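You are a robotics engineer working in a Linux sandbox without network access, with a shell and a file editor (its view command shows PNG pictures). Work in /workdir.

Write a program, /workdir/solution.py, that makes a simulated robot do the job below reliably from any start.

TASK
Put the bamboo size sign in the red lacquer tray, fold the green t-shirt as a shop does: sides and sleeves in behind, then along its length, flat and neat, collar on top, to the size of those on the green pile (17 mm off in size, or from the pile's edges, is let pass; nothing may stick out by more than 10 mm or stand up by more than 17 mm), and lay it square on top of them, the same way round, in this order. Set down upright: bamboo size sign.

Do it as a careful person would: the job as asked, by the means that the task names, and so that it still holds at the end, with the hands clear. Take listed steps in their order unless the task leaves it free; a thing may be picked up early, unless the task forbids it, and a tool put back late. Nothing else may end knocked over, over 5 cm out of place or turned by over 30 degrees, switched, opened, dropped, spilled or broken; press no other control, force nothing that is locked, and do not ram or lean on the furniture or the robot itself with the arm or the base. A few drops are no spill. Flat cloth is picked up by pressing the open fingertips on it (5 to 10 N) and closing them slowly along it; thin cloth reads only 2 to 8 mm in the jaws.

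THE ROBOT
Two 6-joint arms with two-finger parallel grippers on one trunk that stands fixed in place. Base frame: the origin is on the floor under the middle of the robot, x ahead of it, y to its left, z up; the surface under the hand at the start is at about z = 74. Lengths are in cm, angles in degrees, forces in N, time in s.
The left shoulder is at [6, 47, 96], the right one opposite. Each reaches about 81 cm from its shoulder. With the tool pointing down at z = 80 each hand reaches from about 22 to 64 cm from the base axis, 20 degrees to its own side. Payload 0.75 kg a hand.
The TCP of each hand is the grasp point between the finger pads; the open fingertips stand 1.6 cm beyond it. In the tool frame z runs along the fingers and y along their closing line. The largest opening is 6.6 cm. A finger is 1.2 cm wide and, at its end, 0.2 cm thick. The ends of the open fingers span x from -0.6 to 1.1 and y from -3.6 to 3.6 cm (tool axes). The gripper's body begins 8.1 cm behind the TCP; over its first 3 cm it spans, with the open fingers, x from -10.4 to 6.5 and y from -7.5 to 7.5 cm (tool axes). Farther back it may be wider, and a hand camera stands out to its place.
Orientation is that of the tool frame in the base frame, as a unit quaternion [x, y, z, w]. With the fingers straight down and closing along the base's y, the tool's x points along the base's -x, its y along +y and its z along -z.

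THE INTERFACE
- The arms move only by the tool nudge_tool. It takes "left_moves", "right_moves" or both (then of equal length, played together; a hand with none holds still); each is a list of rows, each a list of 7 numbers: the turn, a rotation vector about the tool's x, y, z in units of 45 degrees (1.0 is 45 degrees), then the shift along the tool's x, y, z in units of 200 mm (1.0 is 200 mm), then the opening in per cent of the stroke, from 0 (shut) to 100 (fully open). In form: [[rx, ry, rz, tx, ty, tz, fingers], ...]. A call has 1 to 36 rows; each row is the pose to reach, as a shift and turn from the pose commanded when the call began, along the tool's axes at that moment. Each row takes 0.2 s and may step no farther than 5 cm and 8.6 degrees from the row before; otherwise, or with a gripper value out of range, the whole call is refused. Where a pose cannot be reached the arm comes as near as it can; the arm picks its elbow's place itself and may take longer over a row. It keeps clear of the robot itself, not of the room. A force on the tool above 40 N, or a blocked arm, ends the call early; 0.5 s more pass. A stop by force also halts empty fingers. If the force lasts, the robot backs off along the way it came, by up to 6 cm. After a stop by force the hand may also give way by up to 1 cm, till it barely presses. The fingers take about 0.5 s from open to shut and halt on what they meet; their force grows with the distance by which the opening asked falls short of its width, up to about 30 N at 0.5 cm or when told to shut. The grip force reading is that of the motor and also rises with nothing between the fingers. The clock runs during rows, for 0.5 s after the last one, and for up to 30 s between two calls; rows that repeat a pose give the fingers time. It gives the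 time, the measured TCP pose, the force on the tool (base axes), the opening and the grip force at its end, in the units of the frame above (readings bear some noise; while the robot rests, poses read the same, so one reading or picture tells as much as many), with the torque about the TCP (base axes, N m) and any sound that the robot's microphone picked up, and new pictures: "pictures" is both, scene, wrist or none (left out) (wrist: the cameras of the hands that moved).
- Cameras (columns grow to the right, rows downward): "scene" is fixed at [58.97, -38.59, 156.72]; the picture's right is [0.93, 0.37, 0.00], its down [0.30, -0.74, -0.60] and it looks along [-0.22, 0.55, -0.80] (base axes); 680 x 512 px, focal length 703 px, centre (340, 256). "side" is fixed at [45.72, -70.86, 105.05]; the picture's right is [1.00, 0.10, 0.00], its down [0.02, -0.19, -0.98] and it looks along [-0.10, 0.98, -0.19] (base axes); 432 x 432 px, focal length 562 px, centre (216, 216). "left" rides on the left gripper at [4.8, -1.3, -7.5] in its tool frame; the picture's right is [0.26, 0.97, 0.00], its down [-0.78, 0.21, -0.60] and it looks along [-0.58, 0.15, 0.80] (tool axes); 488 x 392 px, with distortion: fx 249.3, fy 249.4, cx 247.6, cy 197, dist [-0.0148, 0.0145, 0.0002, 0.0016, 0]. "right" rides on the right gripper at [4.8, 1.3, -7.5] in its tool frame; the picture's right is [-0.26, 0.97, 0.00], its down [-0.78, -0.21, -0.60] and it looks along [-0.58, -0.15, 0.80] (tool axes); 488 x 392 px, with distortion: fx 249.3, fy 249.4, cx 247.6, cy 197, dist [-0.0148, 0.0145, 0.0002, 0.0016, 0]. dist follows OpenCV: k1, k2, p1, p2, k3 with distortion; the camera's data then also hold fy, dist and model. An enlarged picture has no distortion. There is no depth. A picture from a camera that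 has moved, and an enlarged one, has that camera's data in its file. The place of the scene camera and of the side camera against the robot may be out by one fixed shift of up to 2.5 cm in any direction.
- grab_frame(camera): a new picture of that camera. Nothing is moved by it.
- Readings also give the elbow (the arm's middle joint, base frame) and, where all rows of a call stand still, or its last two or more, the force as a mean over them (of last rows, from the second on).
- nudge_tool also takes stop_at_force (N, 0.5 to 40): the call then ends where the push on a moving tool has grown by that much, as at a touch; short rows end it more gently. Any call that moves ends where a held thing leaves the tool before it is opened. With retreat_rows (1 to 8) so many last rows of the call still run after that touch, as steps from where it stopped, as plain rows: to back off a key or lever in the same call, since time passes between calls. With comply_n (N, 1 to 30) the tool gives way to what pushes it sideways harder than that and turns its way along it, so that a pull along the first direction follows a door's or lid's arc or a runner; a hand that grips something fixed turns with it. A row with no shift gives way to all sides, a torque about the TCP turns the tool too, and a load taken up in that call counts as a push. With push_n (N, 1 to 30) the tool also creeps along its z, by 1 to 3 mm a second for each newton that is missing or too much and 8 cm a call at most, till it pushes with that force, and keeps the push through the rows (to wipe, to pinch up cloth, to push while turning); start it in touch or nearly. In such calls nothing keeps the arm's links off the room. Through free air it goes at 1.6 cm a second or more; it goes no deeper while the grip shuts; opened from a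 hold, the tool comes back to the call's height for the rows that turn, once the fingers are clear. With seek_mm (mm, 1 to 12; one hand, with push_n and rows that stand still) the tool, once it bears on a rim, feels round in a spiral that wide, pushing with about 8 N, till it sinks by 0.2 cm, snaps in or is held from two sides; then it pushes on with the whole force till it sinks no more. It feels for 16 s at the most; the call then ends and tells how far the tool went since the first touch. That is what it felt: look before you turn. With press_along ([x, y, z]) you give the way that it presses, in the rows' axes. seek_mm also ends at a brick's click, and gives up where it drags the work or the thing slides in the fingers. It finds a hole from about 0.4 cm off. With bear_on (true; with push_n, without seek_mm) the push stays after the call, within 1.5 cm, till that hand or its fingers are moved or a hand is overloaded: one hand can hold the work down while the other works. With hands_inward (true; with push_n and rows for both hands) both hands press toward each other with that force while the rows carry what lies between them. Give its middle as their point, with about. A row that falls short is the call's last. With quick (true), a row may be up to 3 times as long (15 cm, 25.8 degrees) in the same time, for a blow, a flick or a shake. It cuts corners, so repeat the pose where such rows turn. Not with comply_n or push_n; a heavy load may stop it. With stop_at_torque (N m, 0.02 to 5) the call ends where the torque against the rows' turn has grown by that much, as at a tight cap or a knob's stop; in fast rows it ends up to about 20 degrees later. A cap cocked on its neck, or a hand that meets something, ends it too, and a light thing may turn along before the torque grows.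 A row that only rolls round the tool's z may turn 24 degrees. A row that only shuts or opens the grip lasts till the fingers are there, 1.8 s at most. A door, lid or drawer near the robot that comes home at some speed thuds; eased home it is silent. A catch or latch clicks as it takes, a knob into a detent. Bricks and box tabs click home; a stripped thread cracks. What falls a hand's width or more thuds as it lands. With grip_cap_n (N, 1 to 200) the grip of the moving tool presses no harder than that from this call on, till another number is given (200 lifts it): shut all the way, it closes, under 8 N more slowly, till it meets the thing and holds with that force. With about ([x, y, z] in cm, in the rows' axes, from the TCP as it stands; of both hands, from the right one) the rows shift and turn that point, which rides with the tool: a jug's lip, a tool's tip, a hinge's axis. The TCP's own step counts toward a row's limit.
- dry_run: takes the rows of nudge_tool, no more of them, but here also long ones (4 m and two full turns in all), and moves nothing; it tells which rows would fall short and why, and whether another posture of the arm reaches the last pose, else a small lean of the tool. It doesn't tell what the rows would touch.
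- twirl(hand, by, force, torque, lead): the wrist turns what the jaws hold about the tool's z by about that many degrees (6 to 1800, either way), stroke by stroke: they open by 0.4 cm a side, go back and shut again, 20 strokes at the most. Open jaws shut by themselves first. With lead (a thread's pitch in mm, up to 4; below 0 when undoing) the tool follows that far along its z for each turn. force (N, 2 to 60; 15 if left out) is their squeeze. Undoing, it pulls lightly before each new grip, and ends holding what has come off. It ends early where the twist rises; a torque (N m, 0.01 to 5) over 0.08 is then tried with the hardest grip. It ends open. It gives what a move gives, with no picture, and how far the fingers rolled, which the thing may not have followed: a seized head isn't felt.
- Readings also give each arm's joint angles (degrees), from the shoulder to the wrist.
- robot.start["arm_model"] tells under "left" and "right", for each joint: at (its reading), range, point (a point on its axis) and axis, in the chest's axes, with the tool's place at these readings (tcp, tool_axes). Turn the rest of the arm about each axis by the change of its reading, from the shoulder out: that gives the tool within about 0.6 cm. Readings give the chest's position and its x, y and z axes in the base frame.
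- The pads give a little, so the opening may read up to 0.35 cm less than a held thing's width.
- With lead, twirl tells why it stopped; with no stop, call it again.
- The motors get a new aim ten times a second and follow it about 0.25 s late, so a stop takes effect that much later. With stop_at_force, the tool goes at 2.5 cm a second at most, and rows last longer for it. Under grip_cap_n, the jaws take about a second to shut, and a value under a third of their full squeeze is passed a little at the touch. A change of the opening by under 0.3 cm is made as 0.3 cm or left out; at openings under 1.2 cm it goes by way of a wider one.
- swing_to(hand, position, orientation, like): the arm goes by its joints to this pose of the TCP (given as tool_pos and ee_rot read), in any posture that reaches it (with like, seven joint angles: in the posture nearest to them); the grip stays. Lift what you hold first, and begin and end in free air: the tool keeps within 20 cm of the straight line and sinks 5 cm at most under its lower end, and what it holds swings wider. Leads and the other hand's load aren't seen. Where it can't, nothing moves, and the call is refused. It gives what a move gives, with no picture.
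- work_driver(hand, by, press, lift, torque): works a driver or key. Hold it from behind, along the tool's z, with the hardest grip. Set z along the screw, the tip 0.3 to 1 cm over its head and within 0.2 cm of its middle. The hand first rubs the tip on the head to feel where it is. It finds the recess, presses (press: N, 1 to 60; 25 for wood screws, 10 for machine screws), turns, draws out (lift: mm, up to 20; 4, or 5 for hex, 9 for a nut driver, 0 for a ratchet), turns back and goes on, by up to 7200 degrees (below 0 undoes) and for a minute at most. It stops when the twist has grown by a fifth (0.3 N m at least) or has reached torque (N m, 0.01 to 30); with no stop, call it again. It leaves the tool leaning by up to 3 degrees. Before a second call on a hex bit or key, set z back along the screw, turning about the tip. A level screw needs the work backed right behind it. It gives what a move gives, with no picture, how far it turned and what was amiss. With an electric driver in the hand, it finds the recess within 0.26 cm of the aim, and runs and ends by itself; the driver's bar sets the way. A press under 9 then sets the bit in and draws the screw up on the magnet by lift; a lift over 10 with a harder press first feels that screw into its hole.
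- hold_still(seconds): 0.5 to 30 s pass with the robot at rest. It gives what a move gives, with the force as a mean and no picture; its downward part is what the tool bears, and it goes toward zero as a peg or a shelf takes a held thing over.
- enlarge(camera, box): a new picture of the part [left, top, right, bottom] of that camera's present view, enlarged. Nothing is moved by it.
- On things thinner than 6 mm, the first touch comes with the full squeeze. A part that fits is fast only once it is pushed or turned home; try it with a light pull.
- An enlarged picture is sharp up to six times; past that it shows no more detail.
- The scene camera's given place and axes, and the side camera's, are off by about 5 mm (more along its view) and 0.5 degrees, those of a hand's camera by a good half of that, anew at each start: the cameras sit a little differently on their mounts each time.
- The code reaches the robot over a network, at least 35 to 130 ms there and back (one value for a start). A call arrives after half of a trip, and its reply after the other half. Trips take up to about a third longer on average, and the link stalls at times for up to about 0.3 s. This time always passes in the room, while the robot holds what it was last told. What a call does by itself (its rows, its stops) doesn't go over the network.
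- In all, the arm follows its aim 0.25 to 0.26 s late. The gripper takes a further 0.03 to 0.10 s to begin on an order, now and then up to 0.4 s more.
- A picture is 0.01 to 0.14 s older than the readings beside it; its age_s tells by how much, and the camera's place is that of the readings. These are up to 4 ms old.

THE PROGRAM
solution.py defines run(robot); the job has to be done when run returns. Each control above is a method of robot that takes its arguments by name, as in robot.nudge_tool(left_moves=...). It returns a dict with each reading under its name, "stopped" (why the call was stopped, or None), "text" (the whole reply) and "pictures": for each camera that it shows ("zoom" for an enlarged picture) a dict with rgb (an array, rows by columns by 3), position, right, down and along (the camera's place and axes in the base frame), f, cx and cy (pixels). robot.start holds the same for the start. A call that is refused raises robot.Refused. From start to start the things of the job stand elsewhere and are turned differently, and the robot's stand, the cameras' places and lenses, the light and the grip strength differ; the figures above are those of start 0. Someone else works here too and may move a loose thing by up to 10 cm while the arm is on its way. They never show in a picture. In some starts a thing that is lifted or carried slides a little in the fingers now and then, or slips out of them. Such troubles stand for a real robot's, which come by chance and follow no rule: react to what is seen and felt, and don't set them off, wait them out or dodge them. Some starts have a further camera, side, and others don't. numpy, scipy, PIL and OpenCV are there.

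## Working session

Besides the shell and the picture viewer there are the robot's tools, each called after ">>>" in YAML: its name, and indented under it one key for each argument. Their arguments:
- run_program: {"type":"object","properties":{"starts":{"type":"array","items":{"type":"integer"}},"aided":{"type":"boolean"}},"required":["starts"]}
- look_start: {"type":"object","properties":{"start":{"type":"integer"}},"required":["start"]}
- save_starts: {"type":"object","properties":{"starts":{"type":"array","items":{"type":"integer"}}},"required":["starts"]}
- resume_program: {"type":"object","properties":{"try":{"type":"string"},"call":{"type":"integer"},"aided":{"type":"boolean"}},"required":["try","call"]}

Start 0 reads:
time: 0.0
left_tool_pos: [33.9, 32.46, 98.76]
left_ee_rot: [0.001, 1.0, 0.005, -0.008]
left_force: [-0.4, 0.4, 0.3]
left_torque: [-0.01, 0.01, 0.01]
left_width: 6.61
left_gripper_force: 0.1
left_joint angles: [27.6, -5.9, 0.0, 110.8, -0.1, 76.2, 27.4]
left_elbow: [8.51, 45.68, 126.5]
right_tool_pos: [28.49, -4.52, 105.49]
right_ee_rot: [-0.003, 1.0, -0.01, -0.005]
right_force: [-0.9, 0.7, -0.1]
right_torque: [0.02, 0.04, 0.0]
right_width: 6.61
right_gripper_force: 0.0
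right_joint angles: [62.1, 27.3, 0.0, 52.2, 0.0, 101.9, 61.7]
right_elbow: [14.92, -30.21, 119.89]
chest position: [-0.0, -0.0, 95.99]
chest axes: [[1.0, 0.0, 0.0], [0.0, 1.0, 0.0], [0.0, 0.0, 1.0]]
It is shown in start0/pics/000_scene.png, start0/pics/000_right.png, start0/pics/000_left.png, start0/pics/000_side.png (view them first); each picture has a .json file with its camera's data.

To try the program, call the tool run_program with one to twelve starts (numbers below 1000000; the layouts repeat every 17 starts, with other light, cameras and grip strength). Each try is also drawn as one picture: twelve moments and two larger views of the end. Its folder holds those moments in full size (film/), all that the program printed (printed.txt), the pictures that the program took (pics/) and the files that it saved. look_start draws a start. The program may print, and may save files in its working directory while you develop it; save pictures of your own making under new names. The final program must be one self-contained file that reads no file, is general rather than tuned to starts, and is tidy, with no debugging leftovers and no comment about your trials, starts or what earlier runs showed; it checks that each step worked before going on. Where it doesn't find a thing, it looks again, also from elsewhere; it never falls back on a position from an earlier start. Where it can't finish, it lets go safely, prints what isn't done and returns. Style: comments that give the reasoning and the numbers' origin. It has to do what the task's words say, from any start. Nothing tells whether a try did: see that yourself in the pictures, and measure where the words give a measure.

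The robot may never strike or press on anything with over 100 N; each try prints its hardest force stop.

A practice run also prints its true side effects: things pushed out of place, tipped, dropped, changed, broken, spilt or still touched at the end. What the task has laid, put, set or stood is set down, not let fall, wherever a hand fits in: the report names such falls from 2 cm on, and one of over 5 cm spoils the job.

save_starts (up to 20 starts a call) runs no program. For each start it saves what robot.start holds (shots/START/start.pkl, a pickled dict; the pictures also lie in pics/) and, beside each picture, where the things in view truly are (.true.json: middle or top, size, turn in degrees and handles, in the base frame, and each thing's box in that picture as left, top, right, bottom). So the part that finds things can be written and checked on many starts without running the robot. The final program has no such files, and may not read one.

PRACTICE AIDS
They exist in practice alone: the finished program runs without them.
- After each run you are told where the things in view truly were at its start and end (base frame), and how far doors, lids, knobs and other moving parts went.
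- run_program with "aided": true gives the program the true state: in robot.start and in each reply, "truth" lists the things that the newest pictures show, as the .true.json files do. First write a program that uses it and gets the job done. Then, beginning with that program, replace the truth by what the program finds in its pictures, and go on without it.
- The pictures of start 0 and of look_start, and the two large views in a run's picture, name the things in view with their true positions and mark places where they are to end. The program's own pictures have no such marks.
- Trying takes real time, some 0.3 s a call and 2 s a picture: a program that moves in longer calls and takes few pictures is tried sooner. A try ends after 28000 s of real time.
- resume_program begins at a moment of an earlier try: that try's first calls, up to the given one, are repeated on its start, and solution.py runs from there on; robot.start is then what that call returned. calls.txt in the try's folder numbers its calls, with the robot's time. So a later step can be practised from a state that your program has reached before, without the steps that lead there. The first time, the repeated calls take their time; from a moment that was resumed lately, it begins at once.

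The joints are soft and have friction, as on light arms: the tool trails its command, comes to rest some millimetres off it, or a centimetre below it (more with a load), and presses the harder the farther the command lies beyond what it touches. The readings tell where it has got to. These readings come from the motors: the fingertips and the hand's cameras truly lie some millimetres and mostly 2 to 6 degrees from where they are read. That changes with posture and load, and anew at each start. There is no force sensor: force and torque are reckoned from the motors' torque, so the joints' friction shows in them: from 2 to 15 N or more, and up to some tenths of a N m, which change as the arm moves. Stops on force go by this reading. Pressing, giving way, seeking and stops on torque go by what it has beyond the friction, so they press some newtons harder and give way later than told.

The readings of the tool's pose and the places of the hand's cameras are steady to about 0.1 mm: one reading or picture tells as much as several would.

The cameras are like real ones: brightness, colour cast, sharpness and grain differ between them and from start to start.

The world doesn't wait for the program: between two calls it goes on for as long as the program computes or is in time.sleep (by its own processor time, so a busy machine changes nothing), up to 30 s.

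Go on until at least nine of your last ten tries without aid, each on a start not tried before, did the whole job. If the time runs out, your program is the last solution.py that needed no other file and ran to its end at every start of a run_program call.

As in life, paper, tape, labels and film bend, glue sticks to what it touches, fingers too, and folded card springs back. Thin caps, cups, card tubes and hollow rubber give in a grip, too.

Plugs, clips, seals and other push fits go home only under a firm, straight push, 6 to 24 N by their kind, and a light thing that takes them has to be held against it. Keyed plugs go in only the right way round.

```bash
cd /workdir; ls -laR . | head -50; cat start0/pics/*.json; nproc; free -g; python3 -V
```

```text
.:
total 16
drwxr-xr-x  4 agent agent 4096 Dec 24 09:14 .
drwxr-xr-x 22 root  root  4096 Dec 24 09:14 ..
drwxr-xr-x  2 agent agent 4096 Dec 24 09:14 pics
drwxr-xr-x  3 agent agent 4096 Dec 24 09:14 start0

./pics:
total 8
drwxr-xr-x 2 agent agent 4096 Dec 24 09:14 .
drwxr-xr-x 4 agent agent 4096 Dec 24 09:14 ..

./start0:
total 12
drwxr-xr-x 3 agent agent 4096 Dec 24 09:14 .
drwxr-xr-x 4 agent agent 4096 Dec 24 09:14 ..
drwxr-xr-x 2 agent agent 4096 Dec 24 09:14 pics

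./start0/pics:
total 1212
drwxr-xr-x 2 agent agent   4096 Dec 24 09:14 .
drwxr-xr-x 3 agent agent   4096 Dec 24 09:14 ..
-rw-r--r-- 1 agent agent    273 Jan  1  1970 000_left.json
-rw-r--r-- 1 agent agent 214216 Jan  1  1970 000_left.png
-rw-r--r-- 1 agent agent    274 Jan  1  1970 000_right.json
-rw-r--r-- 1 agent agent 240409 Jan  1  1970 000_right.png
-rw-r--r-- 1 agent agent    193 Jan  1  1970 000_scene.json
-rw-r--r-- 1 agent agent 521809 Jan  1  1970 000_scene.png
-rw-r--r-- 1 agent agent    196 Jan  1  1970 000_side.json
-rw-r--r-- 1 agent agent 229751 Jan  1  1970 000_side.png
{"position": [29.11, 31.09, 106.3], "right": [-0.2534, 0.9673, 0.0138], "down": [0.7854, 0.1974, 0.5866], "along": [0.5647, 0.1595, -0.8098], "f": 249.3, "cx": 247.6, "cy": 197.0, "fy": 249.4, "dist": [-0.0148, 0.0145, 0.0002, 0.0016, 0], "model": "radial", "age_s": 0.032}{"position": [23.72, -3.14, 112.83], "right": [0.2508, 0.9677, -0.022], "down": [0.7827, -0.1893, 0.5929], "along": [0.5696, -0.1659, -0.805], "f": 249.3, "cx": 247.6, "cy": 197.0, "fy": 249.4, "dist": [-0.0148, 0.0145, 0.0002, 0.0016, 0], "model": "radial", "age_s": 0.037}{"position": [58.97, -38.59, 156.72], "right": [0.9272, 0.3745, 0.0], "down": [0.3001, -0.743, -0.5982], "along": [-0.224, 0.5546, -0.8014], "f": 703.4, "cx": 340.0, "cy": 256.0, "age_s": 0.07}{"position": [45.72, -70.86, 105.05], "right": [0.9952, 0.0983, 0.0], "down": [0.0189, -0.1909, -0.9814], "along": [-0.0965, 0.9767, -0.1918], "f": 562.4, "cx": 216.0, "cy": 216.0, "age_s": 0.061}2
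               total        used        free      shared  buff/cache   available
Mem:               3           0           3           0           0           3
Swap:              0           0           0
Python 3.13.15
```

View /workdir/start0/pics/000_scene.png

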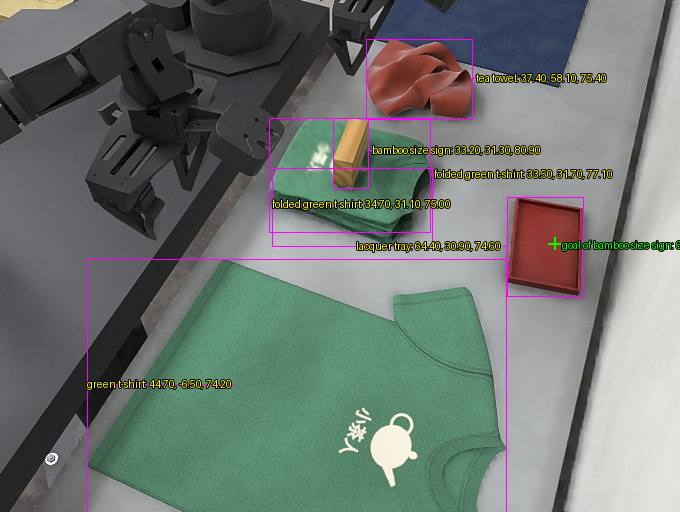

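View /workdir/start0/pics/000_right.png

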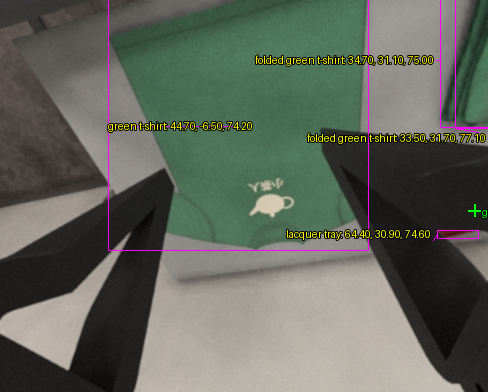

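View /workdir/start0/pics/000_left.png

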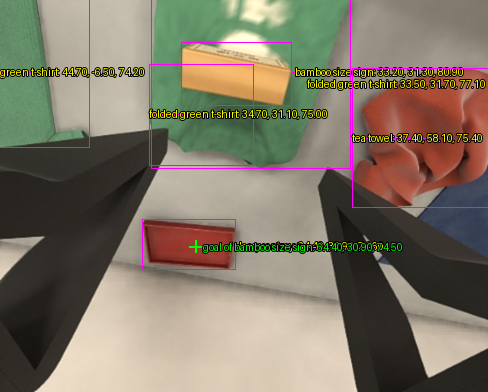

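View /workdir/start0/pics/000_side.png

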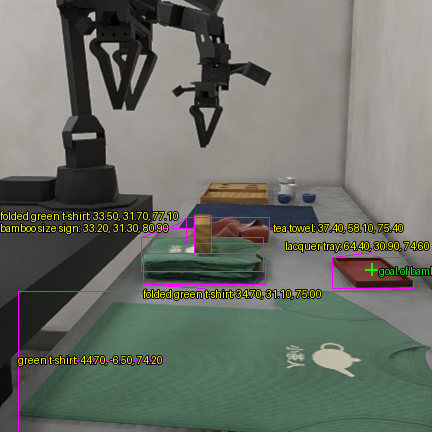

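>>> save_starts:
  starts: [0,1,2,3,4,5,6,7,8,9,10,11,12,13,14,15,16]

```text
shots/0: start.pkl, pics/000_scene.true.json, pics/000_right.true.json, pics/000_left.true.json, pics/000_side.true.json
shots/1: start.pkl, pics/000_scene.true.json, pics/000_right.true.json, pics/000_left.true.json, pics/000_side.true.json
shots/2: start.pkl, pics/000_scene.true.json, pics/000_right.true.json, pics/000_left.true.json, pics/000_side.true.json
shots/3: start.pkl, pics/000_scene.true.json, pics/000_right.true.json, pics/000_left.true.json, pics/000_side.true.json
shots/4: start.pkl, pics/000_scene.true.json, pics/000_right.true.json, pics/000_left.true.json, pics/000_side.true.json
shots/5: start.pkl, pics/000_scene.true.json, pics/000_right.true.json, pics/000_left.true.json, pics/000_side.true.json
shots/6: start.pkl, pics/000_scene.true.json, pics/000_right.true.json, pics/000_left.true.json, pics/000_side.true.json
shots/7: start.pkl, pics/000_scene.true.json, pics/000_right.true.json, pics/000_left.true.json, pics/000_side.true.json
shots/8: start.pkl, pics/000_scene.true.json, pics/000_right.true.json, pics/000_left.true.json, pics/000_side.true.json
shots/9: start.pkl, pics/000_scene.true.json, pics/000_right.true.json, pics/000_left.true.json, pics/000_side.true.json
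shots/10: start.pkl, pics/000_scene.true.json, pics/000_right.true.json, pics/000_left.true.json, pics/000_side.true.json
shots/11: start.pkl, pics/000_scene.true.json, pics/000_right.true.json, pics/000_left.true.json, pics/000_side.true.json
shots/12: start.pkl, pics/000_scene.true.json, pics/000_right.true.json, pics/000_left.true.json, pics/000_side.true.json
shots/13: start.pkl, pics/000_scene.true.json, pics/000_right.true.json, pics/000_left.true.json, pics/000_side.true.json
shots/14: start.pkl, pics/000_scene.true.json, pics/000_right.true.json, pics/000_left.true.json, pics/000_side.true.json
shots/15: start.pkl, pics/000_scene.true.json, pics/000_right.true.json, pics/000_left.true.json, pics/000_side.true.json
shots/16: start.pkl, pics/000_scene.true.json, pics/000_right.true.json, pics/000_left.true.json, pics/000_side.true.json
```

```bash
cd /workdir; ls shots/0 shots/0/pics; cat shots/0/pics/000_scene.true.json; python3 -c "
import pickle
s=pickle.load(open('shots/0/start.pkl','rb'))
for k,v in s.items():
    if k=='pictures':
        for c,p in v.items(): print(c,{a:(b if a!='rgb' else b.shape) for a,b in p.items()})
    else: print(k,':',v)
"; pip list 2>/dev/null
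```

```text
shots/0:
pics
start.pkl

shots/0/pics:
000_left.json
000_left.png
000_left.true.json
000_right.json
000_right.png
000_right.true.json
000_scene.json
000_scene.png
000_scene.true.json
000_side.json
000_side.png
000_side.true.json
{"time_s": 0.0, "things": [{"name": "bamboo size sign", "centre": [33.2, 31.3, 80.9], "size": [9.0, 3.0, 5.5], "yaw": -83.0, "tilt": 0, "foot_top_z": [78.1, 83.7], "box": [333, 118, 368, 188]}, {"name": "red lacquer tray", "top": [64.4, 30.9, 74.5], "size": [14.4, 8.8], "yaw": -81.0}, {"name": "green t-shirt", "centre": [44.7, -6.5, 74.2], "corners": [[56.7, 18.5, 74.3], [21.9, 10.6, 74.2], [21.2, -22.7, 74.2], [55.7, -32.0, 74.3]], "top_z": 74.9, "own_corners": [[21.9, 10.6, 74.2], [21.2, -22.7, 74.2], [55.7, -32.0, 74.3], [56.7, 18.5, 74.3]], "lies_open": 1.0, "neck": [65.0, -6.9, 74.2], "box": [87, 259, 506, 512]}, {"name": "folded green t-shirt", "centre": [33.5, 31.7, 77.1], "size": [18.9, 22.9, 2.1], "yaw": -87.0, "tilt": 0, "foot_top_z": [76.1, 78.2], "box": [269, 118, 430, 232]}, {"name": "folded green t-shirt", "centre": [34.7, 31.1, 75.0], "size": [18.9, 22.9, 2.1], "yaw": -90.0, "tilt": 0, "foot_top_z": [73.8, 76.2], "box": [272, 168, 432, 246]}, {"name": "tea towel", "centre": [37.4, 58.1, 75.4], "corners": [[39.9, 66.6, 74.9], [26.9, 67.8, 74.7], [33.8, 47.5, 74.9], [45.7, 52.7, 75.5]], "top_z": 78.1, "own_corners": [[40.0, 56.5, 74.1], [45.5, 52.7, 74.1], [32.6, 50.9, 74.1], [26.9, 67.8, 74.7]], "lies_open": 0.37, "box": [366, 39, 472, 119]}, {"name": "lacquer tray", "centre": [64.4, 30.9, 74.6], "size": [15.6, 10.0, 1.3], "yaw": -81.0, "tilt": 0, "foot_top_z": [74.0, 75.3], "box": [507, 197, 583, 296]}]}stopped : None
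text : time: 0.0
left_tool_pos: [33.9, 32.46, 98.76]
left_ee_rot: [0.001, 1.0, 0.005, -0.008]
left_force: [-0.4, 0.4, 0.3]
left_torque: [-0.01, 0.01, 0.01]
left_width: 6.61
left_gripper_force: 0.1
left_joint angles: [27.6, -5.9, 0.0, 110.8, -0.1, 76.2, 27.4]
left_elbow: [8.51, 45.68, 126.5]
right_tool_pos: [28.49, -4.52, 105.49]
right_ee_rot: [-0.003, 1.0, -0.01, -0.005]
right_force: [-0.9, 0.7, -0.1]
right_torque: [0.02, 0.04, 0.0]
right_width: 6.61
right_gripper_force: 0.0
right_joint angles: [62.1, 27.3, 0.0, 52.2, 0.0, 101.9, 61.7]
right_elbow: [14.92, -30.21, 119.89]
chest position: [-0.0, -0.0, 95.99]
chest axes: [[1.0, 0.0, 0.0], [0.0, 1.0, 0.0], [0.0, 0.0, 1.0]]
time : 0.0
left_tool_pos : [33.9, 32.46, 98.76]
left_ee_rot : [0.001, 1.0, 0.005, -0.008]
left_force : [-0.4, 0.4, 0.3]
left_torque : [-0.01, 0.01, 0.01]
left_width : 6.61
left_gripper_force : 0.1
left_joint angles : [27.6, -5.9, 0.0, 110.8, -0.1, 76.2, 27.4]
left_elbow : [8.51, 45.68, 126.5]
right_tool_pos : [28.49, -4.52, 105.49]
right_ee_rot : [-0.003, 1.0, -0.01, -0.005]
right_force : [-0.9, 0.7, -0.1]
right_torque : [0.02, 0.04, 0.0]
right_width : 6.61
right_gripper_force : 0.0
right_joint angles : [62.1, 27.3, 0.0, 52.2, 0.0, 101.9, 61.7]
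right_elbow : [14.92, -30.21, 119.89]
chest position : [-0.0, -0.0, 95.99]
chest axes : [[1.0, 0.0, 0.0], [0.0, 1.0, 0.0], [0.0, 0.0, 1.0]]
scene {'position': array([ 58.97, -38.59, 156.72]), 'right': array([0.9272, 0.3745, 0.    ]), 'down': array([ 0.3001, -0.743 , -0.5982]), 'along': array([-0.224 ,  0.5546, -0.8014]), 'f': 703.4, 'cx': 340.0, 'cy': 256.0, 'age_s': 0.07, 'rgb': (512, 680, 3)}
right {'position': array([ 23.72,  -3.14, 112.83]), 'right': array([ 0.2508,  0.9677, -0.022 ]), 'down': array([ 0.7827, -0.1893,  0.5929]), 'along': array([ 0.5696, -0.1659, -0.805 ]), 'f': 249.3, 'cx': 247.6, 'cy': 197.0, 'fy': 249.4, 'dist': array([-0.0148,  0.0145,  0.0002,  0.0016,  0.    ]), 'model': 'radial', 'age_s': 0.037, 'rgb': (392, 488, 3)}
left {'position': array([ 29.11,  31.09, 106.3 ]), 'right': array([-0.2534,  0.9673,  0.0138]), 'down': array([0.7854, 0.1974, 0.5866]), 'along': array([ 0.5647,  0.1595, -0.8098]), 'f': 249.3, 'cx': 247.6, 'cy': 197.0, 'fy': 249.4, 'dist': array([-0.0148,  0.0145,  0.0002,  0.0016,  0.    ]), 'model': 'radial', 'age_s': 0.032, 'rgb': (392, 488, 3)}
side {'position': array([ 45.72, -70.86, 105.05]), 'right': array([0.9952, 0.0983, 0.    ]), 'down': array([ 0.0189, -0.1909, -0.9814]), 'along': array([-0.0965,  0.9767, -0.1918]), 'f': 562.4, 'cx': 216.0, 'cy': 216.0, 'age_s': 0.061, 'rgb': (432, 432, 3)}
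arm_model : {'left': {'at': [27.57, -5.85, 0.0, 110.79, -0.07, 76.19, 27.41], 'range': [[-175.0, 175.0], [-104.0, 70.0], [0.0, 0.0], [2.0, 178.0], [-175.0, 175.0], [-105.0, 126.0], [-175.0, 175.0]], 'point': [[6.0, 47.0, -4.8], [6.0, 47.0, 0.0], [6.0, 47.0, 0.0], [8.54, 45.67, 30.45], [25.67, 36.73, 25.29], [34.24, 32.26, 22.72], [34.06, 32.37, 12.24]], 'axis': [[0.0, 0.0, -1.0], [0.4628, 0.8865, 0.0], [0.0, 0.0, 0.0], [0.4628, 0.8865, 0.0], [-0.8565, 0.4472, 0.2578], [0.4631, 0.8863, 0.0012], [0.017, -0.0102, 0.9998]], 'slides': [False, False, False, False, False, False, False], 'tcp': [33.9, 32.46, 2.75], 'tool_axes': [[-0.9999, 0.0021, 0.0162], [0.0023, 0.9999, 0.0101], [-0.0162, 0.0102, -0.9998]]}, 'right': {'at': [62.11, 27.25, 0.0, 52.16, 0.03, 101.91, 61.73], 'range': [[-175.0, 175.0], [-104.0, 70.0], [0.0, 0.0], [2.0, 178.0], [-175.0, 175.0], [-105.0, 126.0], [-175.0, 175.0]], 'point': [[6.0, -47.0, -4.81], [6.0, -47.0, 0.0], [6.0, -47.0, 0.0], [14.9, -30.18, 23.94], [24.1, -12.8, 27.62], [28.7, -4.11, 29.45], [28.58, -4.33, 18.98]], 'axis': [[0.0, 0.0, 1.0], [-0.8839, 0.4678, 0.0], [0.0, 0.0, 0.0], [-0.8839, 0.4678, 0.0], [0.4598, 0.8688, 0.1837], [-0.8839, 0.4677, 0.0004], [-0.0112, -0.0202, -0.9997]], 'slides': [False, False, False, False, False, False, False], 'tcp': [28.48, -4.52, 9.48], 'tool_axes': [[-0.9999, -0.0058, 0.0105], [-0.006, 0.9998, -0.0202], [-0.0104, -0.0202, -0.9997]]}}
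```

```bash
cd /workdir; mkdir -p v; python3 -c "
from PIL import Image
import numpy as np
for part,rng in enumerate([range(0,9),range(9,17)]):
    W=Image.new('RGB',(680*3,512*3))
    for j,i in enumerate(rng):
        W.paste(Image.open(f'shots/{i}/pics/000_scene.png'),((j%3)*680,(j//3)*512))
    W.save(f'v/scenes{part}.jpg',quality=90)
"
```

```text
(no output)
```

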